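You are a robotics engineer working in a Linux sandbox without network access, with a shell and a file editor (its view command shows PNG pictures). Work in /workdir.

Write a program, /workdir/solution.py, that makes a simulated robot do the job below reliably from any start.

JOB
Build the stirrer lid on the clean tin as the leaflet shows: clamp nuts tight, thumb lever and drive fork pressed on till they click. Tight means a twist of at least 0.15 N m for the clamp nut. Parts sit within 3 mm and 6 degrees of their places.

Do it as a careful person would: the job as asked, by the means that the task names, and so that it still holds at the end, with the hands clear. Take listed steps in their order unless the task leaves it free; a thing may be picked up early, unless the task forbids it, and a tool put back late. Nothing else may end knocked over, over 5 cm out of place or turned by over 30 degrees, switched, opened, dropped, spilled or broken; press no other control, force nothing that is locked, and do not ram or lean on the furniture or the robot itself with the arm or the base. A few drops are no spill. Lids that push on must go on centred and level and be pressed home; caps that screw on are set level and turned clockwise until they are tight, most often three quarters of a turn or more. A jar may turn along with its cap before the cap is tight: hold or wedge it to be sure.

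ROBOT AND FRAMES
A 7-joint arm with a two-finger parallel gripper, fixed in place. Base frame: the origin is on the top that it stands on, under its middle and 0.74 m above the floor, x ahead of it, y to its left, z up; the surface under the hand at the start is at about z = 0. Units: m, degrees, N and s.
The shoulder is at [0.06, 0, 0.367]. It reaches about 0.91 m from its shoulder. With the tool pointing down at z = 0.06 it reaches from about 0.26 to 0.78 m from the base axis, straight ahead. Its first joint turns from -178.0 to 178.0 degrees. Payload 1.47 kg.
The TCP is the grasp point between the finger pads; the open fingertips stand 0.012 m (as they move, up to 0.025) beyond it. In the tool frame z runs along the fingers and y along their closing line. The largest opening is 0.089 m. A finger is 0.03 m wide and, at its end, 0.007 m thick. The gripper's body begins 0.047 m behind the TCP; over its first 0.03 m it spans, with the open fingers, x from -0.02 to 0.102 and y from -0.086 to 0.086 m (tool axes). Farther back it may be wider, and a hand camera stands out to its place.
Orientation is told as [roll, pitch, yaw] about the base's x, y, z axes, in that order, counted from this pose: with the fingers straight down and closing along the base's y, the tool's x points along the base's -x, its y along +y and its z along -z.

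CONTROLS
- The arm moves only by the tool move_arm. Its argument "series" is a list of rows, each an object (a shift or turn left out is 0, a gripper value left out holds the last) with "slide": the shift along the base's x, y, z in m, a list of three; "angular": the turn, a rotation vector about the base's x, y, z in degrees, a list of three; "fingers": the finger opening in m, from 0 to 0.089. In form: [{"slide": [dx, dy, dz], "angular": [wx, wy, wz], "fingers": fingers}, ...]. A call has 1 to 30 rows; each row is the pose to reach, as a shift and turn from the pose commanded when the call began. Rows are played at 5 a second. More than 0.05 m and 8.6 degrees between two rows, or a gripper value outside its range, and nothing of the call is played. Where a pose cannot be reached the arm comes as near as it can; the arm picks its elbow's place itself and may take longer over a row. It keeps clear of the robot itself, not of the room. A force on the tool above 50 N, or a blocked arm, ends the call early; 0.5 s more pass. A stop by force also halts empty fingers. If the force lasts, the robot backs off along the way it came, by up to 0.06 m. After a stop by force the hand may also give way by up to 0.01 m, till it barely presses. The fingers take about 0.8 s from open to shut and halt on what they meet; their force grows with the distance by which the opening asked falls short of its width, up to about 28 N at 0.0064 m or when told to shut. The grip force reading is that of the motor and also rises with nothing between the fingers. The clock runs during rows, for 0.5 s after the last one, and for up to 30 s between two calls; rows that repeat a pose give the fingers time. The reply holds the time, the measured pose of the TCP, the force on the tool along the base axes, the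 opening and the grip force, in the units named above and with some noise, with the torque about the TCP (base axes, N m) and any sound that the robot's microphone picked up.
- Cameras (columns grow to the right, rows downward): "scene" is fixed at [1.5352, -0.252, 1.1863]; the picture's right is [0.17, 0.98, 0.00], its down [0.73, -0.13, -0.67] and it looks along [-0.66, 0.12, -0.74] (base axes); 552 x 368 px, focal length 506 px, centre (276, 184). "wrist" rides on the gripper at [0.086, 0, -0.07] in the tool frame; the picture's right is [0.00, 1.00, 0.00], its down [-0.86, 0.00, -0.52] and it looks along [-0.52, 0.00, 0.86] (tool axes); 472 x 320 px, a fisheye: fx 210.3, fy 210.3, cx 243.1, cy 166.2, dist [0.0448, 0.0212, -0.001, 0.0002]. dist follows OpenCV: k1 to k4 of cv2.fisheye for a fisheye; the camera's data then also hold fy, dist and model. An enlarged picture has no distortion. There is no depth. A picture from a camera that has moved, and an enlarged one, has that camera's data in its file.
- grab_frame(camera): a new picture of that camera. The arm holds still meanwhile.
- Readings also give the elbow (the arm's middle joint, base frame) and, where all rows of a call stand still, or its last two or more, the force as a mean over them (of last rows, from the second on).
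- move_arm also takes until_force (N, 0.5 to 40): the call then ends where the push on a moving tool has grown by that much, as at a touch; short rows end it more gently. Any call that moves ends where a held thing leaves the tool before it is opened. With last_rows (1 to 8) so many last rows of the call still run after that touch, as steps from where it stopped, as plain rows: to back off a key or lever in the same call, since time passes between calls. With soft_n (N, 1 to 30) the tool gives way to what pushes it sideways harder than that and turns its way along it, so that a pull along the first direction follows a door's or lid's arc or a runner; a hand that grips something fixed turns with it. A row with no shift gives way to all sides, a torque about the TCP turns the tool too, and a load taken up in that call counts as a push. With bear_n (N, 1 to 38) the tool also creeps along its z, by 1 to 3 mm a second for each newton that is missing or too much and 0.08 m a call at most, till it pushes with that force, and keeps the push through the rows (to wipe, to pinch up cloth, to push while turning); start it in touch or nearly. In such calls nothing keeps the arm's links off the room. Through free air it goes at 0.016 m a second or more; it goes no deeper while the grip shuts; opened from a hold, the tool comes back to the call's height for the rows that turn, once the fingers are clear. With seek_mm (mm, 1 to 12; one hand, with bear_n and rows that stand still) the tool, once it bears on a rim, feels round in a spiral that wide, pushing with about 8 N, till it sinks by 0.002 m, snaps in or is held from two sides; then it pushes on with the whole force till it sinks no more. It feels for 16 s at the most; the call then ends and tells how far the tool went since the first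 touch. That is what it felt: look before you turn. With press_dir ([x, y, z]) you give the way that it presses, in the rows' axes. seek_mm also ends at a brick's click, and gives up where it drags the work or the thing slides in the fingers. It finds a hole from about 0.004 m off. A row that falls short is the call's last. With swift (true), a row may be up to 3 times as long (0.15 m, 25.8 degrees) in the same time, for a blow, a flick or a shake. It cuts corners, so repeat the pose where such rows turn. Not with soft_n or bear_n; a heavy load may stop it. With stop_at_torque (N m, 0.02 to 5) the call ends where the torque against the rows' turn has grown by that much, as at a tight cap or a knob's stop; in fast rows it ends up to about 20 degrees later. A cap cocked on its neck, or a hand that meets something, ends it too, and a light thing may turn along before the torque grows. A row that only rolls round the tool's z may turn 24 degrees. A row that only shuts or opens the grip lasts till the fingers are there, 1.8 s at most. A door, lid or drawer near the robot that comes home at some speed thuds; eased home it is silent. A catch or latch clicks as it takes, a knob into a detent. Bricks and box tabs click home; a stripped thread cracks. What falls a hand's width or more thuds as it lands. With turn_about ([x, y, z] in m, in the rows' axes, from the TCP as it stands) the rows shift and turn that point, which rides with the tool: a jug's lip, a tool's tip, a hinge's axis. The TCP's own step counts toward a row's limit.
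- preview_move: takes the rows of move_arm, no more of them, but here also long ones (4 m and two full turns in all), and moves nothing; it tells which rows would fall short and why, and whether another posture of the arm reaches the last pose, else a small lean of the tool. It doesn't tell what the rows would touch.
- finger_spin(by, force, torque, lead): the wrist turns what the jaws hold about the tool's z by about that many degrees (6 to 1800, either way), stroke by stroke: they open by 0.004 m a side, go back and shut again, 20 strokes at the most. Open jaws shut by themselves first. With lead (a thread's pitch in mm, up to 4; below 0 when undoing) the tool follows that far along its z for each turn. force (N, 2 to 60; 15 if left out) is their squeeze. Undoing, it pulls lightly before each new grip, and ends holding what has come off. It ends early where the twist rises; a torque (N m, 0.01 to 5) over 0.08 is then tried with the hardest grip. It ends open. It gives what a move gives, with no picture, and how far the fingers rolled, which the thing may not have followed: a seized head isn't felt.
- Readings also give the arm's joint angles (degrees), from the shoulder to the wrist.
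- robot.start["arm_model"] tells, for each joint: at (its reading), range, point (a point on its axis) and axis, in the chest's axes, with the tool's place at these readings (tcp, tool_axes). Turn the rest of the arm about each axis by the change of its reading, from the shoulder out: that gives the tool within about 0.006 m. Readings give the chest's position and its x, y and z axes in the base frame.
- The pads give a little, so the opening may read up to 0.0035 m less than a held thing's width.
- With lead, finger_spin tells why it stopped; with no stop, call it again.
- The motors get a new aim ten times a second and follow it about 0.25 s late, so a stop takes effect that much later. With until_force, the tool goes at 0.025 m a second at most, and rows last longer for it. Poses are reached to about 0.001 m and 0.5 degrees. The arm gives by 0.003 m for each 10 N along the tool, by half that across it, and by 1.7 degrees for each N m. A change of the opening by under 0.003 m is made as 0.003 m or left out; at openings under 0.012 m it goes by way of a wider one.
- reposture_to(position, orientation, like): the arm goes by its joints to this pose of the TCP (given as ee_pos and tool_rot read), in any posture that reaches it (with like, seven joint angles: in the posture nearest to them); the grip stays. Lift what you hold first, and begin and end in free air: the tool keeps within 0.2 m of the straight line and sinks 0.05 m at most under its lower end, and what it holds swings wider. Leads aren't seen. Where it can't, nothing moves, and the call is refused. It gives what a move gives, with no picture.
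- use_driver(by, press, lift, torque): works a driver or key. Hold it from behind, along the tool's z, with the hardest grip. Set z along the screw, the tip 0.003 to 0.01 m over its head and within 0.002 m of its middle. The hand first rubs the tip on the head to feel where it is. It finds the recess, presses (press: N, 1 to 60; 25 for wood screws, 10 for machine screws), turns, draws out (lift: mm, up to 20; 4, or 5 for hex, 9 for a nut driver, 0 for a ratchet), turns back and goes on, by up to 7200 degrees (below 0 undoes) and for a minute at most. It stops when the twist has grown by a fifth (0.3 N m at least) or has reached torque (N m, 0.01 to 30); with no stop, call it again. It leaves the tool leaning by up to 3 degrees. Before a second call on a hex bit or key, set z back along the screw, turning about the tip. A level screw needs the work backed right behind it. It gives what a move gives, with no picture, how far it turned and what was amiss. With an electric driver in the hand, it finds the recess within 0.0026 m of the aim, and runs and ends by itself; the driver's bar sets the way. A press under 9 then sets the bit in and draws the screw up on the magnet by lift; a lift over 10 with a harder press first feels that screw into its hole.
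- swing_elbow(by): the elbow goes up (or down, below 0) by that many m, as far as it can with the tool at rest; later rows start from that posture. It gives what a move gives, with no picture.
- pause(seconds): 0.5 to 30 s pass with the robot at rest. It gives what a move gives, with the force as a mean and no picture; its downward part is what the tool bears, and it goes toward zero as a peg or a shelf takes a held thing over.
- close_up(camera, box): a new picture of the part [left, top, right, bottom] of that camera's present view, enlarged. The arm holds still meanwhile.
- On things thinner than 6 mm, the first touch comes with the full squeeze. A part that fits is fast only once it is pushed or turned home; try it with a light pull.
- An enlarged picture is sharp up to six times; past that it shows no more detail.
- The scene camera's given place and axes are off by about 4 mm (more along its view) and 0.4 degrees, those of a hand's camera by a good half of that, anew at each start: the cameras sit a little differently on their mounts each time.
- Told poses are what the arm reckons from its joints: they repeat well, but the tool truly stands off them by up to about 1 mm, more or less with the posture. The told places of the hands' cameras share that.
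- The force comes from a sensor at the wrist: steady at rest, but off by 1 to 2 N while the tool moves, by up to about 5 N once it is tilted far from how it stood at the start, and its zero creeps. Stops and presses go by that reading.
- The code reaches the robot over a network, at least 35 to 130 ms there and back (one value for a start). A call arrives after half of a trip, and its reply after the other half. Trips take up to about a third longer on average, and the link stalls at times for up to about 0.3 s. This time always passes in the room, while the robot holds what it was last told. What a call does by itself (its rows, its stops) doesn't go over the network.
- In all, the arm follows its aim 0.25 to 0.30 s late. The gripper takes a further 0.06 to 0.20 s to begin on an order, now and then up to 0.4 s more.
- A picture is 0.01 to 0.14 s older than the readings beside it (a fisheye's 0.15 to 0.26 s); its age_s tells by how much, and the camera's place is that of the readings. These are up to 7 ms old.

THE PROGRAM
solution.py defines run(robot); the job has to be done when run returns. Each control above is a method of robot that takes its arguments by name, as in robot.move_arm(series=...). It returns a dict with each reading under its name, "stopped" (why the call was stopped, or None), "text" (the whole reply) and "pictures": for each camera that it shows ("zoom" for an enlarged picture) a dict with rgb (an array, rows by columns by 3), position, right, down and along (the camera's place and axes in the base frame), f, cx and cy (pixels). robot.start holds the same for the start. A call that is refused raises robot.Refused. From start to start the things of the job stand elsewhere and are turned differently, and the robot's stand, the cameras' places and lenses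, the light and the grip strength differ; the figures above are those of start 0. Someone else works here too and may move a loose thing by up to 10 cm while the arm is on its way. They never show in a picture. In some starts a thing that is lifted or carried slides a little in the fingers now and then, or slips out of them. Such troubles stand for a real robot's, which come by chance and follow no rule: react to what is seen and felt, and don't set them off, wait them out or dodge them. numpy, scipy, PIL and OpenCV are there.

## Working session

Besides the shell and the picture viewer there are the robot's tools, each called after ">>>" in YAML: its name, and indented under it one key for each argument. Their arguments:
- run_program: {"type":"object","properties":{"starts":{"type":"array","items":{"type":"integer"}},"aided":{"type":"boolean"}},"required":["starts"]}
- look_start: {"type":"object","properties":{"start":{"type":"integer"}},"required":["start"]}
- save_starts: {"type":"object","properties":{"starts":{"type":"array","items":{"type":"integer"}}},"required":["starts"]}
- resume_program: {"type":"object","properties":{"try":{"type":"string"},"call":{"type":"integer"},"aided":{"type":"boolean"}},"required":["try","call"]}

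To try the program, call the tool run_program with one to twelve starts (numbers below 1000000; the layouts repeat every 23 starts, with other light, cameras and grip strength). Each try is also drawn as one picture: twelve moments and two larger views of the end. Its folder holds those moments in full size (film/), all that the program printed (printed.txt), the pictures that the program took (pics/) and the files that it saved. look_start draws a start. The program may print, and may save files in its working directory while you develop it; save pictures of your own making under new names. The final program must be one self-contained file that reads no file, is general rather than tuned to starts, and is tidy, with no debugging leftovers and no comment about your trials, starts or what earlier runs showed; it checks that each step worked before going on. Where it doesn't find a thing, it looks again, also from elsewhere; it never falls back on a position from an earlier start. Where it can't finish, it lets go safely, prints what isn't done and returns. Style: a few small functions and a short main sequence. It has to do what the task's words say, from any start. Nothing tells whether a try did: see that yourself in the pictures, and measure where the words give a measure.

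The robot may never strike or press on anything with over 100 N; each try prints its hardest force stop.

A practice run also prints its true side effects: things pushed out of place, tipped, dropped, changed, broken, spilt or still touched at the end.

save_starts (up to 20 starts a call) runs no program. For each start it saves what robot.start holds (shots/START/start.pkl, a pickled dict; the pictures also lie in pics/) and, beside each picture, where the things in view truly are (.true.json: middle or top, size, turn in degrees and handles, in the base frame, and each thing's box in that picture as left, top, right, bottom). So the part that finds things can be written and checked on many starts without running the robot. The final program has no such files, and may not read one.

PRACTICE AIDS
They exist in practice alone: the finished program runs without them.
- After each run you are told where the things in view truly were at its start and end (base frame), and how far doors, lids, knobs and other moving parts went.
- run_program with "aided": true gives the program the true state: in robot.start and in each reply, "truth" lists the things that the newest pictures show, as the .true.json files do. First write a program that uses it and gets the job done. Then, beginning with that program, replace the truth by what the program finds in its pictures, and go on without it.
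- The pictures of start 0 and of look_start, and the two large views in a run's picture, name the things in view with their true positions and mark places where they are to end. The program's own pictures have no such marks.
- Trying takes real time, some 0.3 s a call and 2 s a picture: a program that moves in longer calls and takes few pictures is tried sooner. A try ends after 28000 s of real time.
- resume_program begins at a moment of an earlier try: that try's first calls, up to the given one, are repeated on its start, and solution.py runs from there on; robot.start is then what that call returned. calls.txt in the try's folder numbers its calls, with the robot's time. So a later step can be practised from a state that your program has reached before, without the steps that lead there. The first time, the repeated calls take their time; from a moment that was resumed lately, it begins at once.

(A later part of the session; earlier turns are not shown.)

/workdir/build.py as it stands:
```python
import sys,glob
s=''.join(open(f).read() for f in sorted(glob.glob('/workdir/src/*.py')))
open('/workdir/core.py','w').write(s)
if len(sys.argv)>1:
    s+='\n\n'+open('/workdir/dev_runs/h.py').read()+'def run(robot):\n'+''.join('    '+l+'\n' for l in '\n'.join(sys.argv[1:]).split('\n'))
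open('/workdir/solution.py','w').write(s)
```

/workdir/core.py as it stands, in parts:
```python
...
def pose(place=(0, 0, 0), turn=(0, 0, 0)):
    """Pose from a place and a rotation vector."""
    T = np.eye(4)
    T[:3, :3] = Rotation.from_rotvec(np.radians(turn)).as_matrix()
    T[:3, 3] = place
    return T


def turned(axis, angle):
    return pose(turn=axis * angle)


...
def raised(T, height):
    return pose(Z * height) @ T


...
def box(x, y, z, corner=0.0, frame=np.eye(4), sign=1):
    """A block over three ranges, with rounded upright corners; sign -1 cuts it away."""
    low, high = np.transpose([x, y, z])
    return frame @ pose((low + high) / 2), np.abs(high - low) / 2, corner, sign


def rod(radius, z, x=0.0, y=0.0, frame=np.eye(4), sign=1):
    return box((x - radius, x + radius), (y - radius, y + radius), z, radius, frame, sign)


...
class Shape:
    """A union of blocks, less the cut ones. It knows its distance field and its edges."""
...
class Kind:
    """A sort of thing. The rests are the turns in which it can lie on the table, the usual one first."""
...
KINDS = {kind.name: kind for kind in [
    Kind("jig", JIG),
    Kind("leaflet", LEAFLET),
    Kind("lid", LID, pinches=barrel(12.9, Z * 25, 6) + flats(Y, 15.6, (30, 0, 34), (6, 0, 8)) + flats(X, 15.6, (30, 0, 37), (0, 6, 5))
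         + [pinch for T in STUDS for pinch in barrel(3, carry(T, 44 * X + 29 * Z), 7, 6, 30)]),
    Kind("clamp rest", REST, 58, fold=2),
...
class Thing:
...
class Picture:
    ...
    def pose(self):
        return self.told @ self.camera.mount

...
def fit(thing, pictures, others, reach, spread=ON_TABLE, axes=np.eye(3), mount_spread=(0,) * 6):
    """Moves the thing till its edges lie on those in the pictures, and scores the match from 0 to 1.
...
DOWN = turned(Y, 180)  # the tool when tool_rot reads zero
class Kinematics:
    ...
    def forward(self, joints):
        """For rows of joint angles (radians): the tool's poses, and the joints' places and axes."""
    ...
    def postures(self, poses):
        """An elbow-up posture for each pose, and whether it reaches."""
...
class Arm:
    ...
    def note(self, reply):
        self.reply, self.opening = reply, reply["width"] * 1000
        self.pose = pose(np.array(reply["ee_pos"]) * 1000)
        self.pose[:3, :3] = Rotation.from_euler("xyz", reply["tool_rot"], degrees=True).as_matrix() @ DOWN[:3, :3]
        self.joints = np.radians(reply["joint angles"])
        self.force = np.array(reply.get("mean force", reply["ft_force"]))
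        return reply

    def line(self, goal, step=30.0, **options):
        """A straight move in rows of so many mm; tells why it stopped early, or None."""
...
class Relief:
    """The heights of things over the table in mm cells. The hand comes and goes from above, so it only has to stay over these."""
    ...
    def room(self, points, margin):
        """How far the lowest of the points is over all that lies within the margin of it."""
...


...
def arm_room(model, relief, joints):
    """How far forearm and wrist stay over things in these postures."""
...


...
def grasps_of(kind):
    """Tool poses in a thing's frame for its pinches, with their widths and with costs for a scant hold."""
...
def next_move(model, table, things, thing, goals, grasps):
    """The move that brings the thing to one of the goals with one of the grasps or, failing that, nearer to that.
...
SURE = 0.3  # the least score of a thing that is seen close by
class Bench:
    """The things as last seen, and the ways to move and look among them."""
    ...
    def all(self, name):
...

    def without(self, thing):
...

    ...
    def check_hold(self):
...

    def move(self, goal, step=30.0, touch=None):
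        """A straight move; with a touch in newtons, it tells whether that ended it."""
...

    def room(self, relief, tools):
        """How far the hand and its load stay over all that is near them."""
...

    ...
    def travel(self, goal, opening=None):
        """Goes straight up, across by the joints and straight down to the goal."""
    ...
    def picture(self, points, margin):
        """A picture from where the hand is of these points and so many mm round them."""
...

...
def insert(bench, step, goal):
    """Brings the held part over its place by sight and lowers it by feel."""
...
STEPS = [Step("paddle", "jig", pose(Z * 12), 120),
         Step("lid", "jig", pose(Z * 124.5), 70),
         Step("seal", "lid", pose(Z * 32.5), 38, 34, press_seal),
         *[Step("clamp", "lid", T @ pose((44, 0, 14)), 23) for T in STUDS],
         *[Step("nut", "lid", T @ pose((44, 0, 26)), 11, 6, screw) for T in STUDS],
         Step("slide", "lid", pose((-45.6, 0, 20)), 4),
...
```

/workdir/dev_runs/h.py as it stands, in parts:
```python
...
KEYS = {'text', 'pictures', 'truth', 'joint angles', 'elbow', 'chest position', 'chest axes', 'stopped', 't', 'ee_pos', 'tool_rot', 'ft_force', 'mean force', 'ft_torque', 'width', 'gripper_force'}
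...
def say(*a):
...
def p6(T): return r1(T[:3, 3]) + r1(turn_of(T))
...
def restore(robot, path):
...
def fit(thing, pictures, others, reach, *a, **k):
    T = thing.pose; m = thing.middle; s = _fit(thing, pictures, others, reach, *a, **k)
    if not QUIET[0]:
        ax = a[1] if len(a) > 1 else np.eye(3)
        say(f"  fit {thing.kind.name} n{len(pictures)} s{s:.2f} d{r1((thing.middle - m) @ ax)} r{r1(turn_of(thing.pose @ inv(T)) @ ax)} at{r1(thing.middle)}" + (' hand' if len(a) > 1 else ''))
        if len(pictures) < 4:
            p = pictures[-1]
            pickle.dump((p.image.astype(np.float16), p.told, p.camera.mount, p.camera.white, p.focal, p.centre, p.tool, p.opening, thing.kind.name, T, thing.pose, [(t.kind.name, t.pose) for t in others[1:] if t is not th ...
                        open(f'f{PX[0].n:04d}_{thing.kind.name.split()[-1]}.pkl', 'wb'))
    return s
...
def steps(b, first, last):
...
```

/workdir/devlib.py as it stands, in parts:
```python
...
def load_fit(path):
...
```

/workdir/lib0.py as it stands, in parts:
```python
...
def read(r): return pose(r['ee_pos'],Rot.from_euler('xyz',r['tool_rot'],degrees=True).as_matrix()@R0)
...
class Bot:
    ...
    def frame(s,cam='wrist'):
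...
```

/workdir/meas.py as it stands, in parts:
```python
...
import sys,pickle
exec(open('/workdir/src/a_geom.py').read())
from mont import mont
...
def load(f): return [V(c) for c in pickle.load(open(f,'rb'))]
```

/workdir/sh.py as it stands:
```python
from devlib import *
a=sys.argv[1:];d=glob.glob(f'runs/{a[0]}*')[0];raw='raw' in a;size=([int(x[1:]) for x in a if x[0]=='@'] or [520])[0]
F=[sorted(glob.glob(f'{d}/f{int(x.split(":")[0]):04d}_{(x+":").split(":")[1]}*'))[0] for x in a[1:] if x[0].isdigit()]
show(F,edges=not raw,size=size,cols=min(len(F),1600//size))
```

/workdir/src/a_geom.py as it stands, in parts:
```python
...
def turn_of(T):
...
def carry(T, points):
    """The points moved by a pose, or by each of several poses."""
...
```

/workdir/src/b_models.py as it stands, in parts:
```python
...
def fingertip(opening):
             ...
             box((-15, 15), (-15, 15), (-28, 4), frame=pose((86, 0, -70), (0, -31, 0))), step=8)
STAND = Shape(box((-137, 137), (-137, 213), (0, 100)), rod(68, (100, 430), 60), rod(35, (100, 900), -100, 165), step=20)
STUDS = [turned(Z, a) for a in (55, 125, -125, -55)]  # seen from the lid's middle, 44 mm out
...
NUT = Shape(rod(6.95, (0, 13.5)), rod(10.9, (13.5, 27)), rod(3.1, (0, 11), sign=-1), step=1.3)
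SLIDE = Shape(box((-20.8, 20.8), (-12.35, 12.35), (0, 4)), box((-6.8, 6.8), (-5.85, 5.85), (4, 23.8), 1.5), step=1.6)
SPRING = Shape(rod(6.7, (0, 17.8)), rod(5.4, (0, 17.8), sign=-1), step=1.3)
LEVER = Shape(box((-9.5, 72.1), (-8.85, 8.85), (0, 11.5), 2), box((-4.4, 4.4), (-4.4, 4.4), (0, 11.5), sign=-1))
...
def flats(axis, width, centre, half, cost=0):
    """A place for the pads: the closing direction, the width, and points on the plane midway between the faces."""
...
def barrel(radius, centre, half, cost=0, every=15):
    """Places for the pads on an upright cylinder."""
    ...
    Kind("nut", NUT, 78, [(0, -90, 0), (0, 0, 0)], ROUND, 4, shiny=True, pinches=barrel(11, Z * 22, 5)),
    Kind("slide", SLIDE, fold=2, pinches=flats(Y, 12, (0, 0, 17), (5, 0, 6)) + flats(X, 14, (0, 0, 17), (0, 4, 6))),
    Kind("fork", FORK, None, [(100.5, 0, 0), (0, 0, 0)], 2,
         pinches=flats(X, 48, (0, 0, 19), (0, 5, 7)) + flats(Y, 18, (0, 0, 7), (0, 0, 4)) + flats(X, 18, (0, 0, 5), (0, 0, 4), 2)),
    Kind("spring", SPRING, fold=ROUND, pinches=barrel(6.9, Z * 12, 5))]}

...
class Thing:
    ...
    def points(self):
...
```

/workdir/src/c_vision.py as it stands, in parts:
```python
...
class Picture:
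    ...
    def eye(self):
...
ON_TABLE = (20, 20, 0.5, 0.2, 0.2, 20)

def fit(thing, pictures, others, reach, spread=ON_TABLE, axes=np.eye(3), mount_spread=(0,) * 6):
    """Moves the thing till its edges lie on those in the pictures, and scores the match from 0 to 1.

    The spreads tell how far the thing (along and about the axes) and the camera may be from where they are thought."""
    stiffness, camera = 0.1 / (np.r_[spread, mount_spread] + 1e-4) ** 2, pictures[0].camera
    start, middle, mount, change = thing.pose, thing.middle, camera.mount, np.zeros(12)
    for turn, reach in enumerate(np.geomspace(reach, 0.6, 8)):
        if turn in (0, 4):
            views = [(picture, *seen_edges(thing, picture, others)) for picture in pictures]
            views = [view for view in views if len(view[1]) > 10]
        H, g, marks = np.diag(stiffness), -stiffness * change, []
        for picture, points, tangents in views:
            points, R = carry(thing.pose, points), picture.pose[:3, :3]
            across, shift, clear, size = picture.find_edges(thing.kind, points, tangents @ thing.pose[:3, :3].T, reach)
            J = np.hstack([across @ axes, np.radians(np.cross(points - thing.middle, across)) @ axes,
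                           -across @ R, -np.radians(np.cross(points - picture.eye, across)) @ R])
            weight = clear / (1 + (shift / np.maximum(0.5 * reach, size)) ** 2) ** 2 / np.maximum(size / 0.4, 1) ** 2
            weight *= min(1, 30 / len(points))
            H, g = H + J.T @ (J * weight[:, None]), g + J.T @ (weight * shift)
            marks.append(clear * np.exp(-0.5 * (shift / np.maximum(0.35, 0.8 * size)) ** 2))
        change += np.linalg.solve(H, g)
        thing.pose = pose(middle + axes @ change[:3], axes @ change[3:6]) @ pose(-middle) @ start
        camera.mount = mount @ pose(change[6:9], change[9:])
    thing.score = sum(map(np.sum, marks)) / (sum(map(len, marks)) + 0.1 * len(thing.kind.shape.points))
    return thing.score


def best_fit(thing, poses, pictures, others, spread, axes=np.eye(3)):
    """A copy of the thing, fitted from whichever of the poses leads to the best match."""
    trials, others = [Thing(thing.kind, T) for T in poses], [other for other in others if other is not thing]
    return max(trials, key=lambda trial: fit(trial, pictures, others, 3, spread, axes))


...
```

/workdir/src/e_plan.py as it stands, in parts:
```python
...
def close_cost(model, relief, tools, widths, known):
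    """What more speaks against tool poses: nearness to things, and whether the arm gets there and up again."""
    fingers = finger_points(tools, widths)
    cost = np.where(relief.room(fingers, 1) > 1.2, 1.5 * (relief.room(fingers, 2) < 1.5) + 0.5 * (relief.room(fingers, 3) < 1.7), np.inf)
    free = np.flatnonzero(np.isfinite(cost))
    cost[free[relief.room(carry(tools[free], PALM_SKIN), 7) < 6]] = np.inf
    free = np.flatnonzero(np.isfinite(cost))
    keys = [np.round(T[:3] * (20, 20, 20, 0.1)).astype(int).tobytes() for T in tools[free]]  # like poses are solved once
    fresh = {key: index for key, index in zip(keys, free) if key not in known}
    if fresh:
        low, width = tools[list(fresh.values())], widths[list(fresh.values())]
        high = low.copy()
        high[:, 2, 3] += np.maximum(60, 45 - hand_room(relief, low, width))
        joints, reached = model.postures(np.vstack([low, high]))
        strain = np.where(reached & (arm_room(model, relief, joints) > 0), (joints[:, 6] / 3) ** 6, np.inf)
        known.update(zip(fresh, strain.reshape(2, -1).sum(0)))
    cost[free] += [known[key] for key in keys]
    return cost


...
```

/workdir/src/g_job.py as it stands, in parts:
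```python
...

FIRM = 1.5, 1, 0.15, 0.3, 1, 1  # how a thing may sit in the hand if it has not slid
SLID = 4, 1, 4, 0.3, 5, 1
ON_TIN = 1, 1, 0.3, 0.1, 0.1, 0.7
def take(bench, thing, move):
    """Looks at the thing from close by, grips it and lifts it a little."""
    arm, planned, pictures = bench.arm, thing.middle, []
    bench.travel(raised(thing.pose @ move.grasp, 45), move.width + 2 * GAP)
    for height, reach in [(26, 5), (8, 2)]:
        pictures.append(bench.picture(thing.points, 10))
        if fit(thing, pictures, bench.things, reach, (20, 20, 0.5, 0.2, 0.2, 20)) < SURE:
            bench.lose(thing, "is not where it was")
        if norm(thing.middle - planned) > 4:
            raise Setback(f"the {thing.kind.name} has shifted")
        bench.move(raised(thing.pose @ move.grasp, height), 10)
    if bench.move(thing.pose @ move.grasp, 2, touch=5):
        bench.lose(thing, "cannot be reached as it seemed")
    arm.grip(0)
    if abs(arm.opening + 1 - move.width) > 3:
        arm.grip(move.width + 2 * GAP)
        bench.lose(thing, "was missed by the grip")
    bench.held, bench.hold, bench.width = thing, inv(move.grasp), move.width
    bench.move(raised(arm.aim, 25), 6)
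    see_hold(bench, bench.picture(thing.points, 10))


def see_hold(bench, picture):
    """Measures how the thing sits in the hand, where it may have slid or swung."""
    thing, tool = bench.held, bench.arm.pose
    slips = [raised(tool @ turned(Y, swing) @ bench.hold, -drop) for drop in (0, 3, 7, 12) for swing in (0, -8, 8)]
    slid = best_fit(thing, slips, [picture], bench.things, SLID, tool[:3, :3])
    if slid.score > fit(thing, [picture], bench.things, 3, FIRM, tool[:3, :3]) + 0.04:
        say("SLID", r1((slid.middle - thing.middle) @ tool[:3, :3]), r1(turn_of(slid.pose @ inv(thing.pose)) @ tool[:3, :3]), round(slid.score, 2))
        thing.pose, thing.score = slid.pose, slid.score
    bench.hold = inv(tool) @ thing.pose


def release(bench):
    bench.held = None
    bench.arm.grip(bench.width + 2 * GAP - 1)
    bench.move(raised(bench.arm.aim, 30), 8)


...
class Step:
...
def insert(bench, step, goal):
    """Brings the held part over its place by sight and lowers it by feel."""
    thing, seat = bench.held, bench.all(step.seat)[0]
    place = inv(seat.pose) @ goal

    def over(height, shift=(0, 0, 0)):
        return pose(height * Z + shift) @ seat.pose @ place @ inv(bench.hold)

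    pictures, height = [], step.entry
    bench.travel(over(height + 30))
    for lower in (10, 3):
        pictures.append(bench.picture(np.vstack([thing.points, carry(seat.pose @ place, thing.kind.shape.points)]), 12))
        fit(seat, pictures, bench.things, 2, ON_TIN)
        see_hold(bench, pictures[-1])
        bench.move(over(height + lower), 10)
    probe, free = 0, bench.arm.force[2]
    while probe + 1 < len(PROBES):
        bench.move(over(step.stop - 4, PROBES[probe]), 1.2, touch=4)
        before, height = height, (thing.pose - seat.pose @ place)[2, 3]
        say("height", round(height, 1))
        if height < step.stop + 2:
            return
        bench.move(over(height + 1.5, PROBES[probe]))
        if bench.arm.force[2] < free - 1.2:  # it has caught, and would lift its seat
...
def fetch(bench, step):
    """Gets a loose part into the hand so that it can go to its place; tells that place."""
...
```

View /workdir/tmp/a.png

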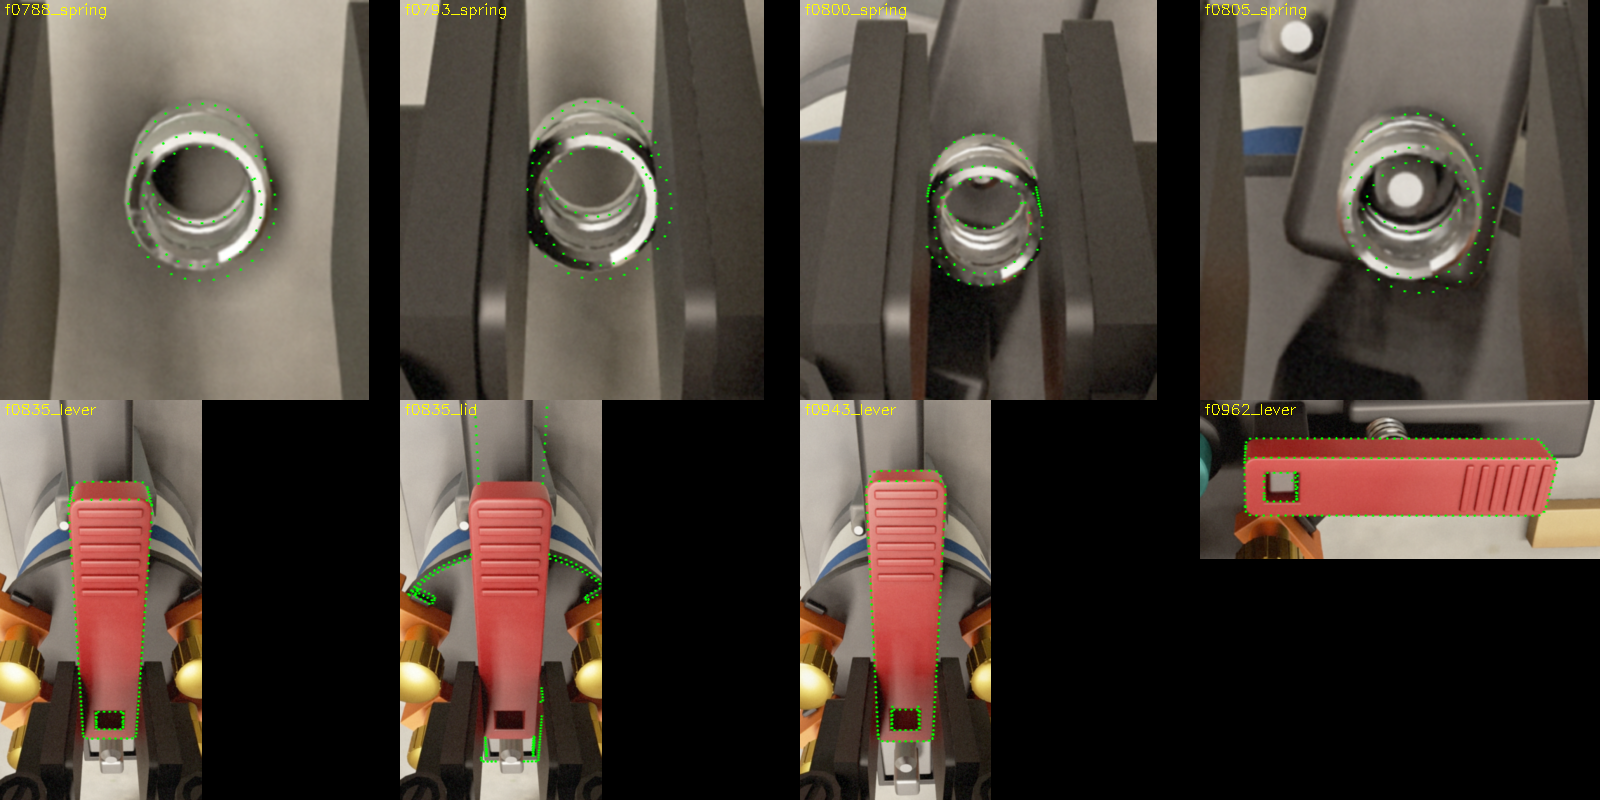

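```bash
cd /workdir && grep -l seek_mm runs/*/log.txt; grep -h seek_mm runs/*/log.txt | cut -c1-330 | head -5;  awk '$1>835 && $1<950' runs/020_start10/log.txt | grep "until_force': 4" | sed -E 's/.*ee_pos=(\[[^]]*\]).*ft_force=(\[[^]]*\]).*/\1/' | tr '\n' ' '; sed -n '/^83[67] /p;/^94[4-9] /p' runs/020_start10/log.txt | cut -c1-190;  sed -n '/^959 /p' runs/020_start10/log.txt; grep -c . runs/020_start10/printed.txt; grep -il "click" runs/020_start10/*.txt
```

```text
[449.9, -239.1, 208.6] [450.5, -239.1, 208.5] [450.8, -238.1, 208.7] [448.9, -238.1, 208.5] [448.5, -239.1, 208.6] [449.4, -239.2, 208.6] [450.0, -240.0, 208.5] [452.5, -238.7, 208.4] [451.5, -237.6, 208.5] [450.9, -237.2, 208.6] [449.8, -236.9, 208.5] [448.8, -237.2, 208.7] [448.1, -238.1, 208.4] [448.5, -238.7, 208.3] [448.7, -239.4, 208.5] [449.1, -240.4, 208.4] [449.4, -241.1, 208.6] [451.0, -241.2, 208.4] [448.8, -237.3, 208.2] [449.4, -237.5, 201.2] 836 move_arm {} rows=3 t=1199.6 ee_pos=[449.6, -238.9, 211.5] tool_rot=[0.0, -7.1, 132.7] ft_force=[-0.7, 1.2, 0.0] mean force=[-0.62, 1.08, -0.08] ft_torque=[-0.18, -0.11, 0.02] width=17.9 
837 move_arm {'until_force': 4} rows=11 t=1201.1 ee_pos=[449.9, -239.1, 208.6] tool_rot=[0.0, -7.1, 132.7] ft_force=[-0.8, 1.3, 0.6] ft_torque=[-0.18, -0.1, 0.02] width=17.9 gripper_force=27
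944 move_arm {} rows=3 t=1325.3 ee_pos=[448.3, -237.2, 211.1] tool_rot=[0.1, -0.2, 132.4] ft_force=[-1.2, 1.0, -0.1] mean force=[-0.72, 1.2, -0.12] ft_torque=[-0.16, -0.16, 0.02] width=17.9 
945 move_arm {'until_force': 4} rows=11 t=1327.1 ee_pos=[448.8, -237.3, 208.2] tool_rot=[0.1, -0.2, 132.4] ft_force=[-0.6, 0.9, 0.5] ft_torque=[-0.14, -0.07, 0.02] width=17.9 gripper_force=2
946 move_arm {} rows=3 t=1328.3 ee_pos=[448.5, -237.3, 209.0] tool_rot=[-0.2, 0.1, 132.4] ft_force=[-0.9, 1.3, -0.1] mean force=[-0.78, 1.34, -0.15] ft_torque=[-0.2, -0.11, 0.01] width=17.9 
947 move_arm {} rows=3 t=1329.5 ee_pos=[448.4, -237.3, 212.2] tool_rot=[-0.2, 0.2, 132.4] ft_force=[-0.6, 1.3, 0.2] mean force=[-0.81, 1.37, -0.09] ft_torque=[-0.19, -0.08, 0.02] width=17.9 
948 move_arm {} rows=3 t=1330.6 ee_pos=[449.4, -237.1, 209.7] tool_rot=[-0.2, 0.1, 132.4] ft_force=[-0.7, 1.4, 0.0] mean force=[-0.67, 1.26, -0.08] ft_torque=[-0.23, -0.08, 0.02] width=17.9 
949 move_arm {'until_force': 4} rows=10 t=1333.2 ee_pos=[449.4, -237.5, 201.2] tool_rot=[-0.2, 0.2, 132.9] ft_force=[-0.7, 1.4, 0.4] mean force=[-0.63, 1.4, 0.75] ft_torque=[-0.23, -0.06, 0.
959 move_arm {'until_force': 38} rows=20 t=1352.8 ee_pos=[446.5, -233.8, 205.6] tool_rot=[-0.2, 0.0, -137.0] ft_force=[-1.3, 1.7, 1.2] mean force=[-14.09, 8.69, 33.71] ft_torque=[-0.22, -0.1, 0.01] width=0.0 gripper_force=21.9 STOP stopped in row 20: the force on the tool changed by as much as was asked; the commanded pose now lies on the row's line, as far along as the tool got
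14
```

```bash
cd /workdir && cat >> devlib.py <<'E'

def offline(path,joints=None):
    import core
    d=pickle.load(open(path,'rb'))
    class R: start=d['start']
    b=core.Bench(R);b.things+=[core.Thing(core.KINDS[n],T,s,l) for n,T,s,l in d['things']];b.table=d['table']
    if joints is not None:
        b.arm.joints=joints;b.arm.pose=b.arm.aim=b.model.forward(joints[None])[0][0]
    return b
def r1(v): return np.round(np.array(v, float), 1).tolist()
E
cat > tmp/t.py <<'E'
import sys,re;sys.path.insert(0,'/workdir')
from devlib import *
from core import *
b=offline('runs/020_start10/st14.pkl')
T=pose((445.9,-232.3,260.1),Z*-137)@DOWN
q=b.model.postures(T)[0][0];b.arm.joints=q;b.arm.pose=b.arm.aim=T;b.arm.opening=56
t=b.all('fork')[0];step=STEPS[14];kind=t.kind
goals = np.array([b.all(step.seat)[0].pose @ step.place @ turned(Z, 360 * k / kind.fold) for k in range(kind.fold)])
m=next_move(b.model,b.table,b.things,t,goals,grasps_of(kind))
relief=Relief(b.things);goal=raised(t.pose@m.grasp,45)
print(np.round(goal,2),b.room(relief,goal[None]),b.room(relief,T[None]))
g=raised(goal,max(28-b.room(relief,goal[None])[0],0));j,ok=b.model.postures(g);print(r1(np.degrees(j)),ok,arm_room(b.model,relief,j),r1(g[:3,3]))
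print(r1(np.degrees(q)))
for h in (0,50,100,150,200,300):
    j,ok=b.model.postures(raised(g,h));print(h,r1(np.degrees(j)),ok,arm_room(b.model,relief,j),b.room(relief,raised(g,h)[None]))
E
./py tmp/t.py
```

```text
[[ 8.5000e-01 -4.6000e-01  2.5000e-01  3.4591e+02]
 [-4.4000e-01 -8.9000e-01 -1.3000e-01 -8.2670e+01]
 [ 2.8000e-01 -0.0000e+00 -9.6000e-01  7.4580e+01]
 [ 0.0000e+00  0.0000e+00  0.0000e+00  1.0000e+00]] [34.75105885] [45.28108497]
[[-8.1, 13.5, -0.7, 172.8, 13.2, -22.0, 5.8]] [ True] [75.07099] [345.9, -82.7, 74.6]
[-31.0, 1.0, 0.0, 127.4, 0.0, 51.6, -74.0]
0 [[-8.1, 13.5, -0.7, 172.8, 13.2, -22.0, 5.8]] [ True] [75.07099] [34.75105885]
50 [[-36.7, -4.3, 5.7, 168.8, -71.3, -1.5, 68.1]] [ True] [-17.32846638] [84.75105885]
100 [[-17.0, -24.5, 0.2, 175.8, -12.4, 13.3, 22.4]] [ True] [-49.9911856] [134.75105885]
150 [[-14.8, -37.8, 0.0, 173.1, -7.0, 29.2, 18.3]] [ True] [-15.32489533] [184.75105885]
200 [[-14.1, -45.7, -0.0, 168.0, -5.4, 42.2, 16.9]] [ True] [20.23741229] [234.75105885]
300 [[-13.5, -50.7, 0.0, 153.7, -4.3, 61.4, 15.5]] [ True] [96.94531896] [334.75105885]
```

```bash
cd /workdir && grep -E "grip 0.0" runs/020_start10/detail.txt | sed -n '/^\[7[6-9]/p'; cat > tmp/t.py <<'E'
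import sys,re;sys.path.insert(0,'/workdir')
from devlib import *
from core import *
from scipy.optimize import minimize
def tune(files,make,x0,name):
    D=[load_fit(f'runs/020_start10/f0{f}_{name}.pkl') for f in files]
    def sc(x):
        k=Kind(name,make(*x));S=[]
        for p,t,T0,oth in D:
            u=Thing(k,t.pose.copy());u.pose[2,3]=0;S.append(fit(u,[p],oth,1.5,(3,3,.2,.2,.2,3)))
        return np.mean(S)
    x=np.array(x0,float);best=sc(x);print(name,round(best,3))
    for step in (.3,.3,.15):
        for i in range(len(x)):
            for d in (-step,step):
                y=x.copy();y[i]+=d;s=sc(y)
                if s>best: best,x=s,y
    print(np.round(x,2),round(best,3))
tune([786,788],lambda r,q,h:Shape(rod(r,(0,h)),rod(q,(0,h),sign=-1),step=1.3),(6.4,5.2,17.5),'spring')
tune([758,760],lambda a,b,c,d,e,f:Shape(box((-a,a),(-b,b),(0,c)),box((-d,d),(-e,e),(c,f),1.5),step=1.6),(20.8,12.35,4,6.8,5.85,23.8),'slide')
E
./py tmp/t.py
```

```text
[763]   grip 0.0 -> 12.0 27.8N f[-0.5, 0.9, 0.2]
[791]   grip 0.0 -> 12.3 27.9N f[-0.6, 1.0, 0.2]
spring 0.719
[ 6.1   5.2  16.75] 0.746
slide 0.673
[20.5  11.75  4.75  6.2   5.85 24.1 ] 0.826
```

```bash
cd /workdir && python3 - <<'E'
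def sub(f,*pairs):
    p='/workdir/'+f;s=open(p).read()
    for a,b in zip(pairs[::2],pairs[1::2]):
        assert a in s,(f,a)
        s=s.replace(a,b)
    open(p,'w').write(s)
open('/workdir/ed.py','w').write('''def sub(f,*pairs):
    p='/workdir/'+f;s=open(p).read()
    for a,b in zip(pairs[::2],pairs[1::2]):
        assert a in s,(f,a)
        s=s.replace(a,b)
    open(p,'w').write(s)
def between(f,a,b,new):
    p='/workdir/'+f;s=open(p).read();i=s.index(a);j=s.index(b,i+1) if b else len(s)
    open(p,'w').write(s[:i]+new+s[j:])
''')
from ed import *
sub('src/b_models.py',"box((-20.8, 20.8), (-12.35, 12.35), (0, 4)), box((-6.8, 6.8), (-5.85, 5.85), (4, 23.8), 1.5)","box((-20.5, 20.5), (-11.85, 11.85), (0, 4.6)), box((-6.2, 6.2), (-5.85, 5.85), (4.6, 24), 1.5)",
"rod(6.7, (0, 17.8)), rod(5.4, (0, 17.8), sign=-1)","rod(6.2, (0, 17)), rod(5.2, (0, 17), sign=-1)","barrel(6.9, Z * 12, 5)","barrel(6.3, Z * 12, 5)","flats(X, 14, (0, 0, 17)","flats(X, 12.5, (0, 0, 17)")
sub('src/a_geom.py',"rod(68, (100, 430), 60)","rod(68, (100, 370), 60)") if 'STAND' in open('src/a_geom.py').read() else sub('src/b_models.py',"rod(68, (100, 430), 60)","rod(68, (100, 370), 60)")
sub('src/c_vision.py',"spread=ON_TABLE, axes=np.eye(3), mount","spread=ON_TABLE, frame=None, mount",
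"(along and about the axes)","(along and about the frame's axes)",
"    start, middle, mount, change = thing.pose, thing.middle, camera.mount, np.zeros(12)\n","    frame = pose(thing.middle) if frame is None else frame\n    start, axes, mount, change = inv(frame) @ thing.pose, frame[:3, :3], camera.mount, np.zeros(12)\n",
"np.cross(points - thing.middle, across)","np.cross(points - carry(frame, change[:3]), across)",
"pose(middle + axes @ change[:3], axes @ change[3:6]) @ pose(-middle) @ start","frame @ pose(change[:3], change[3:6]) @ start",
"spread, axes=np.eye(3)):","spread, frame=None):","3, spread, axes))","3, spread, frame))")
sub('src/e_plan.py',"""        known.update(zip(fresh, strain.reshape(2, -1).sum(0)))""","""        bend = joints[:, 5].reshape(2, -1)  # a straight wrist whirls round on a straight way
        known.update(zip(fresh, strain.reshape(2, -1).sum(0) + 3 * ((bend.min(0) < 0.25) & (bend.max(0) > -0.25))))""")
sub('dev_runs/h.py',"ax = a[1] if len(a) > 1 else np.eye(3)","ax = a[1][:3, :3] if len(a) > 1 else np.eye(3)")
sub('src/g_job.py',"""    bench.move(raised(arm.aim, 25), 6)
    see_hold(bench, bench.picture(thing.points, 10))
""","""    bench.check_hold()
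    see_hold(bench, bench.picture(thing.points, 10), carried=False)
    bench.move(raised(arm.aim, 25), 6)
""","""FIRM = 1.5, 1, 0.15, 0.3, 1, 1  # how a thing may sit in the hand if it has not slid
SLID = 4, 1, 4, 0.3, 5, 1""","""FIRM = 1.5, 1, 0.1, 0.5, 1, 0.7  # how far off a thing may sit in the hand: level along the pads, across them, and upward
SLID = 0.15, 1, 5, 0.5, 5, 0.7""")
between('src/g_job.py','def see_hold','def release','''def see_hold(bench, picture, carried=True):
    """Measures how the thing sits in the hand. A carried one may have slid down or swung."""
    thing, tool = bench.held, bench.arm.pose
    pinch = pose(carry(tool, Z * 18), Z * np.degrees(np.arctan2(-tool[0, 1], tool[1, 1])))
    if carried:
        slips = [pinch @ pose(-drop * Z, swing * Y) @ inv(pinch) @ thing.pose for drop in (0, -4, 4, 8, 13) for swing in (0, -8, 8)]
        slid = best_fit(thing, slips, [picture], bench.things, SLID, pinch)
        change = inv(pinch) @ slid.pose @ inv(thing.pose) @ pinch
        say("   slid", p6(change), round(slid.score, 2))
        if slid.score > SURE and (abs(change[2, 3]) > 1.3 or abs(turn_of(change)[1]) > 3):
            say("SLID", p6(change), round(slid.score, 2))
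            thing.pose = slid.pose
    fit(thing, [picture], bench.things, 3, FIRM, pinch)
    bench.hold = inv(tool) @ thing.pose


''')
between('src/g_job.py','    pictures, height = [], step.entry','    probe, free','''    pictures, height, aside = [], step.entry, 25 * over(0)[:3, 1]
    lift = height + 25 + max(8 - bench.room(Relief(bench.without(thing)), np.array([over(height + 25, aside * k) for k in (0, 0.5, 1)])).min(), 0)
    bench.travel(over(lift, aside))
    for following in (lift, height + 10, height + 3):
        wanted = carry(seat.pose @ place, thing.kind.shape.points)
        around = seat.points[norm(seat.points - wanted.mean(0), axis=1) < 40]
        pictures.append(bench.picture(np.vstack([thing.points, wanted, around]), 8))
        fit(seat, pictures, bench.things, 2, ON_TIN)
        see_hold(bench, pictures[-1])
        bench.move(over(following), 10)
''')
E
cat > tmp/exp.py <<'E'
b=restore(robot,'/workdir/runs/015_start10/st7.pkl');a=b.arm
def tx(r): return {k:v for k,v in r.items() if k not in ('text','pictures','truth','joint angles','elbow','chest position','chest axes','tool_rot','t','gripper_force') and 'joints allow' not in k}
steps(b,11,13)
for k,top in ((13,11.5),(14,18.9)):
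    step=STEPS[k];seat=b.all('lid')[0];place=inv(seat.pose)@(goal:=fetch(b,step));t=b.held
    try:
        mv=b.move
        def stop_move(g,s=30.,touch=None):
            if touch: raise KeyError
            return mv(g,s)
        b.move=stop_move;insert(b,step,goal)
    except KeyError: b.move=mv
    C=a.aim;h=lambda:r1((inv(seat.pose@place)@a.pose@b.hold)[:3,3])
    for off in ((1.8,0,0),(-1,-1.8,0),(0,0,0)):
        b.move(pose(off)@raised(C,1));b.move(pose(off)@raised(C,-18),1.2,touch=4);print(step.part,off,'touch',h(),PX[0].n)
        r=a.note(a.robot.move_arm(series=[{},{}],bear_n=6,seek_mm=4,press_dir=[0,0,-1]));a.aim=a.pose;print('  ',h(),r['t'],tx(r))
        if off!=(0,0,0): b.move(raised(a.aim,14),3);b.check_hold();see_hold(b,b.picture(t.points,8));print('  up',h(),r1(a.force))
    t.loose=False;release(b);goal=seat.pose@place
    fit(t,[b.picture(t.points,10)],b.things,3,(2,2,2,1,1,3));print('seen',p6(inv(goal)@t.pose),round(t.score,2))
    tools=np.array([goal@pose(Z*(top+fingertip(0)),Z*yaw)@DOWN for yaw in (90,-90)]);j,ok=b.model.postures(tools);tool=tools[np.argmin(np.abs(j[:,6])+9*~ok)]
    b.travel(raised(tool,40),0);b.move(raised(tool,-5),2,touch=4);print('touch',r1((a.pose-tool)[:3,3]))
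    for d in range(8):
        a.line(raised(a.aim,-2),1);print(r1((a.pose-tool)[:3,3]),r1(a.force),{q:v for q,v in tx(a.reply).items() if q not in KEYS})
        if a.force[2]>36:break
    print(a.reply['text']);b.move(raised(tool,45))
    fit(t,[b.picture(t.points,10)],b.things,3,(2,2,3,1,1,3));print('seen',p6(inv(goal)@t.pose),round(t.score,2))
E
./py build.py "$(cat tmp/exp.py)"; ./py -c "import solution"; rm -f log.txt detail.txt
```

```text
(no output)
```

>>> resume_program:
  try: "015_start10"
  call: 328

```text
start 10: the program crashed; ended at 744 s after 298 calls; force stops 0; side effects: wt fork is still touched; picture: runs/021_start10/film.png
truly, at the start (base frame, m): stirrer paddle middle [0.768, -0.366, 0.092], turned 19.0 degrees; stirrer lid middle [0.219, -0.23, 0.027], turned -39.0 degrees; shaft seal middle [0.331, 0.035, 0.007], turned 168.0 degrees; rim clamp middle [0.411, -0.488, 0.007], turned 64.0 degrees; rim clamp middle [0.398, -0.362, 0.007], turned 133.0 degrees; rim clamp middle [0.47, -0.519, 0.007], turned 0.0 degrees; rim clamp middle [0.484, -0.357, 0.007], turned -129.0 degrees; pouring slide middle [0.647, -0.245, 0.012], turned -11.0 degrees; lever spring middle [0.629, -0.543, 0.009], turned 22.0 degrees; clamp nut middle [0.316, -0.363, 0.011], turned 44.0 degrees; clamp nut middle [0.516, -0.388, 0.011], turned -157.0 degrees; clamp nut middle [0.577, -0.176, 0.011], turned 92.0 degrees; clamp nut middle [0.576, -0.448, 0.011], turned 71.0 degrees; thumb lever middle [0.322, -0.045, 0.006], turned -126.0 degrees; drive fork middle [0.352, -0.087, 0.008], turned -117.0 degrees; leaflet middle [0.479, 0.136, 0.133], turned -36.0 degrees
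truly, at the end (base frame, m): stirrer paddle middle [0.424, -0.211, 0.104], turned -45.0 degrees; stirrer lid middle [0.442, -0.229, 0.152], turned -44.0 degrees; shaft seal middle [0.424, -0.21, 0.167], turned 111.0 degrees; rim clamp middle [0.374, -0.22, 0.14], turned -170.0 degrees; rim clamp middle [0.472, -0.202, 0.14], turned 11.0 degrees; rim clamp middle [0.415, -0.261, 0.14], turned -99.0 degrees; pouring slide middle [0.391, -0.179, 0.157], turned -44.0 degrees; lever spring middle [0.514, -0.243, 0.014], turned 164.0 degrees; clamp nut middle [0.316, -0.363, 0.011], turned 44.0 degrees; clamp nut middle [0.516, -0.388, 0.011], turned -157.0 degrees; clamp nut middle [0.577, -0.176, 0.011], turned 92.0 degrees; clamp nut middle [0.576, -0.448, 0.011], turned 71.0 degrees; thumb lever middle [0.467, -0.254, 0.176], turned -45.0 degrees; drive fork middle [0.423, -0.209, 0.2], turned 134.0 degrees; clamp rest middle [0.531, -0.502, 0.006], turned -45.0 degrees; leaflet middle [0.479, 0.136, 0.133], turned -36.0 degrees
.1]
ft_force: [-12.4, 6.7, 31.0]
mean force: [-12.49, 6.59, 30.88]
ft_torque: [0.13, 0.18, 0.07]
width: 0.0
gripper_force: 22.1
joint angles: [-35.4, 7.1, 4.3, 130.2, -0.9, 42.8, -74.4]
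elbow: [0.1339, -0.0479, 0.651]
joints allow a turn about the tool's z of: [250.0, -100.0]
chest position: [-0.0001, 0.0, 0.3671]
chest axes: [[1.0, 0.0, 0.0005], [0.0, 1.0, -0.0003], [-0.0005, 0.0003, 1.0]]
seen [-0.6, 0.5, 9.4, -0.8, -0.5, -0.6] 0.35
fork (1.8, 0, 0) touch [-1.4, -1.7, 11.1] 613
   [-0.3, -1.8, 2.4] 708.8 {'stopped': 'stopped in row 2: it sank and bears again, or is held from two sides; the commanded pose is now the measured one', 'ee_pos': [0.4096, -0.2278, 0.2097], 'ft_force': [-0.8, -0.5, 2.3], 'mean force': [-1.79, -0.18, 5.1], 'ft_torque': [-0.03, 0.05, 0.05], 'width': 0.048, 'the tool went since the first touch': [-0.001, 0.0009, -0.0087], 'stopped in row 2': 'it sank and bears again, or is held from two sides; the commanded pose is now the measured one'}
  up [0.1, -2.8, 15.7] [-0.7, -0.3, 0.2]
fork (-1, -1.8, 0) touch [-0.8, 0.7, 12.7] 619
   [-1.3, -1.2, 2.3] 719.7 {'stopped': 'stopped in row 2: it sank and bears again, or is held from two sides; the commanded pose is now the measured one', 'ee_pos': [0.4095, -0.2303, 0.2092], 'ft_force': [-1.0, -0.1, 1.9], 'mean force': [-1.2, -0.3, 4.84], 'ft_torque': [-0.04, 0.05, 0.0], 'width': 0.048, 'the tool went since the first touch': [0.0018, 0.0006, -0.0112], 'stopped in row 2': 'it sank and bears again, or is held from two sides; the commanded pose is now the measured one'}
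  up [-1.2, -0.5, 15.4] [-0.8, -0.5, 0.3]
fork (0, 0, 0) touch [-0.9, -0.9, 2.2] 625
Traceback (most recent call last):
  File "solution.py", line 1388, in run
    r=a.note(a.robot.move_arm(series=[{},{}],bear_n=6,seek_mm=4,press_dir=[0,0,-1]));a.aim=a.pose;print('  ',h(),r['t'],tx(r))
             ~~~~~~~~~~~~~~~~^^^^^^^^^^^^^^^^^^^^^^^^^^^^^^^^^^^^^^^^^^^^^^^^^^^^^^
  File "solution.py", line 1309, in g
    if k in ('finger_spin',) or 'seek_mm' in kw or (rep.get('stopped') and 'until_force' not in kw): say('STOP', rep['stopped'][:150])
                                                                                                                 ~~~~~~~~~~~~~~^^^^^^
TypeError: 'NoneType' object is not subscriptable
```

```bash
cd /workdir && head -32 runs/021_start10/printed.txt | cut -c1-420 | sed "s/'stopped in row.*//; s/the commanded pose is now the measured one//"; grep -E "SLID|height|SETBACK|SOUND|STEP|search" runs/021_start10/detail.txt | cut -c1-150 | tr '\n' '|' | sed 's/|\[[0-9]*\] height/ h/g' | tr '|' '\n'; awk '/STEP 12/,/plan lever/' runs/021_start10/detail.txt | grep -E "fit|slid|grip|plan" | cut -c1-150 | head -40
```

```text
11 slide n384 60s s0.80 [0.1, 0.2, 0.9, -0.7, 0.6, -179.7]
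the spring does not go in; trying again
step 12 failed Setback('the arm stopped: it found no way there; nothing moved') 494
lever (1.8, 0, 0) touch [1.3, 1.3, 9.0] 533
   [-0.9, 1.3, 1.7] 617.4 {'stopped': 
  up [-0.7, 0.9, 15.5] [-0.7, -0.1, -0.1]
lever (-1, -1.8, 0) touch [0.8, -2.2, 8.9] 541
   [-0.6, 1.2, 1.7] 630.0 {'stopped': 
  up [-0.2, 1.0, 15.3] [-0.7, 0.1, -0.2]
lever (0, 0, 0) touch [-0.1, -0.5, 9.1] 549
   [-0.3, 1.5, 1.5] 640.0 {'stopped': 
seen [0.9, 1.3, 9.0, -0.6, -0.5, -1.1] 0.5
touch [0.2, 0.0, 1.5]
[0.7, -0.3, 1.4] [-0.9, 0.4, 4.2] {}
[0.7, -0.3, 1.3] [-2.0, 1.8, 8.4] {}
[0.9, -0.4, 1.2] [-3.9, 2.9, 12.5] {}
[1.3, -0.5, 0.3] [-4.2, 3.1, 14.3] {'heard': 'snap'}
[1.3, -0.5, 0.3] [-6.6, 3.1, 18.3] {}
[1.3, -0.5, 0.2] [-8.6, 4.3, 22.6] {}
[1.3, -0.6, 0.2] [-10.5, 5.5, 26.7] {}
[1.4, -0.6, 0.2] [-12.5, 6.6, 30.9] {}
t: 665.8
ee_pos: [0.4478, -0.2346, 0.2055]
tool_rot: [0.0, -0.1, -136.1]
ft_force: [-12.4, 6.7, 31.0]
mean force: [-12.49, 6.59, 30.88]
ft_torque: [0.13, 0.18, 0.07]
width: 0.0
gripper_force: 22.1
joint angles: [-35.4, 7.1, 4.3, 130.2, -0.9, 42.8, -74.4]
elbow: [0.1339, -0.0479, 0.651]
joints allow a turn about the tool's z of: [250.0, -100.0]
[329] STEP 11 slide
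[363] SLID [0.2, 0.8, -1.3, -0.1, -2.1, 0.1] 0.7 h 4.6 h 4.6 h 4.6 h 4.2 h -0.6
[384] STEP 12 spring
[411] SLID [-0.3, 0.3, 1.3, 0.0, 3.3, 0.0] 0.83 h 3.5 h 3.4 h 3.3 h 3.2 h 3.2 h 3.2 h 3.2 h 3.0 h 3.1 h 3.0 h 2.8 h 2.9 h 2.9 h 2.9 h 2.9 h 2.7 h 2.9 h 2.7
[489] SETBACK the spring does not go in
    try: persist(b, STEPS[k])
[495] SOUND {'heard': 'thud'}
[605] SLID [0.4, -0.2, 1.4, 0.0, -2.6, 0.1] 0.66
[384]   plan spring [628.0, -544.4, 8.3] c1.9 w13 t32/32 to[468.5, -256.7, 149.3] at[-10.9, 0.0, 22.9]
[386]   grip 20.6 -> 18.9 0.0N f[-0.4, 0.1, -0.1]
[391]   fit spring n1 s0.68 d[-0.4, 0.7, -0.0] r[0.0, 0.0, 0.0] at[627.5, -543.7, 8.2]
[393]   fit spring n2 s0.75 d[0.3, 0.1, 0.0] r[0.0, 0.0, 0.0] at[627.8, -543.7, 8.3]
[396]   grip 0.0 -> 13.7 28.3N f[-0.5, -0.1, 0.4]
[397]   fit spring n1 s0.65 d[0.3, -0.2, 0.0] r[0.0, -0.4, -0.0] at[627.6, -543.4, 8.8] hand
[406]   fit lid n1 s0.47 d[-0.2, -0.0, 0.0] r[0.0, 0.0, -0.2] at[442.9, -231.4, 151.7]
[406]    slid [-0.8, -0.7, -0.5, -0.1, -2.8, -0.1] 0.8
[406]   fit spring n1 s0.75 d[-0.5, -0.7, 0.1] r[-0.1, -1.1, -0.0] at[468.9, -281.5, 193.9] hand
[411]   fit lid n2 s0.56 d[0.1, -0.2, 0.1] r[-0.0, -0.0, -0.0] at[443.0, -231.6, 151.8]
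[411]    slid [-0.3, 0.3, 1.3, 0.0, 3.3, 0.0] 0.83
[411]   fit spring n1 s0.83 d[0.0, 0.0, 0.0] r[-0.0, -0.0, 0.0] at[469.1, -257.1, 194.5] hand
[416]   fit lid n3 s0.60 d[0.1, -0.1, 0.1] r[-0.0, -0.0, 0.1] at[443.1, -231.7, 151.9]
[416]    slid [-0.0, -0.1, 0.9, -0.0, -0.2, -0.0] 0.82
[416]   fit spring n1 s0.81 d[0.2, -0.1, 0.0] r[-0.0, -0.1, -0.0] at[468.4, -257.1, 178.9] hand
[494]   plan lever [323.2, -45.0, 6.6] c2.1 w18 t-20/-20 to[445.9, -234.5, 169.5] at[28.2, 0.0, 17.4]
```

```bash
cd /workdir && sed -n '/^48[89] /p;/^49[0-5] /p' runs/021_start10/log.txt | sed -E 's/ft_force.*width/width/' | cut -c1-200; ./py sh.py 021 406:lid 406:spring 416:spring 605:lid 610:fork @400; ls runs/021_start10/f06*
```

```text
488 move_arm {} rows=3 t=567.3 ee_pos=[465.5, -259.7, 187.4] tool_rot=[-0.3, 30.6, 179.8] width=13.3 gripper_force=28.2
489 move_arm {} rows=3 t=568.5 ee_pos=[465.6, -259.6, 187.0] tool_rot=[-0.2, 30.7, 179.8] width=13.3 gripper_force=28.0
490 move_arm {} rows=4 t=570.2 ee_pos=[466.7, -260.0, 234.2] tool_rot=[-0.1, 30.8, 179.9] width=13.3 gripper_force=28.1
491 reposture_to {} rows=0 t=572.2 ee_pos=[488.8, -239.8, 226.0] tool_rot=[3.7, 22.0, 169.8] width=13.3 gripper_force=28.1
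492 reposture_to {} rows=0 t=574.0 ee_pos=[525.6, -185.9, 220.7] tool_rot=[6.8, 25.3, 162.5] width=13.3 gripper_force=28.1
493 reposture_to {} rows=0 t=575.8 ee_pos=[536.4, -98.8, 199.5] tool_rot=[0.0, 31.0, 155.0] width=13.3 gripper_force=27.7
495 move_arm {} rows=1 t=577.3 ee_pos=[536.4, -99.1, 199.5] tool_rot=[0.0, 31.0, 155.0] width=26.4 gripper_force=0.2
runs/021_start10/f0600_fork.pkl
runs/021_start10/f0600_lid.pkl
runs/021_start10/f0605_fork.pkl
runs/021_start10/f0605_lid.pkl
runs/021_start10/f0610_fork.pkl
runs/021_start10/f0610_lid.pkl
runs/021_start10/f0617_fork.pkl
runs/021_start10/f0623_fork.pkl
```

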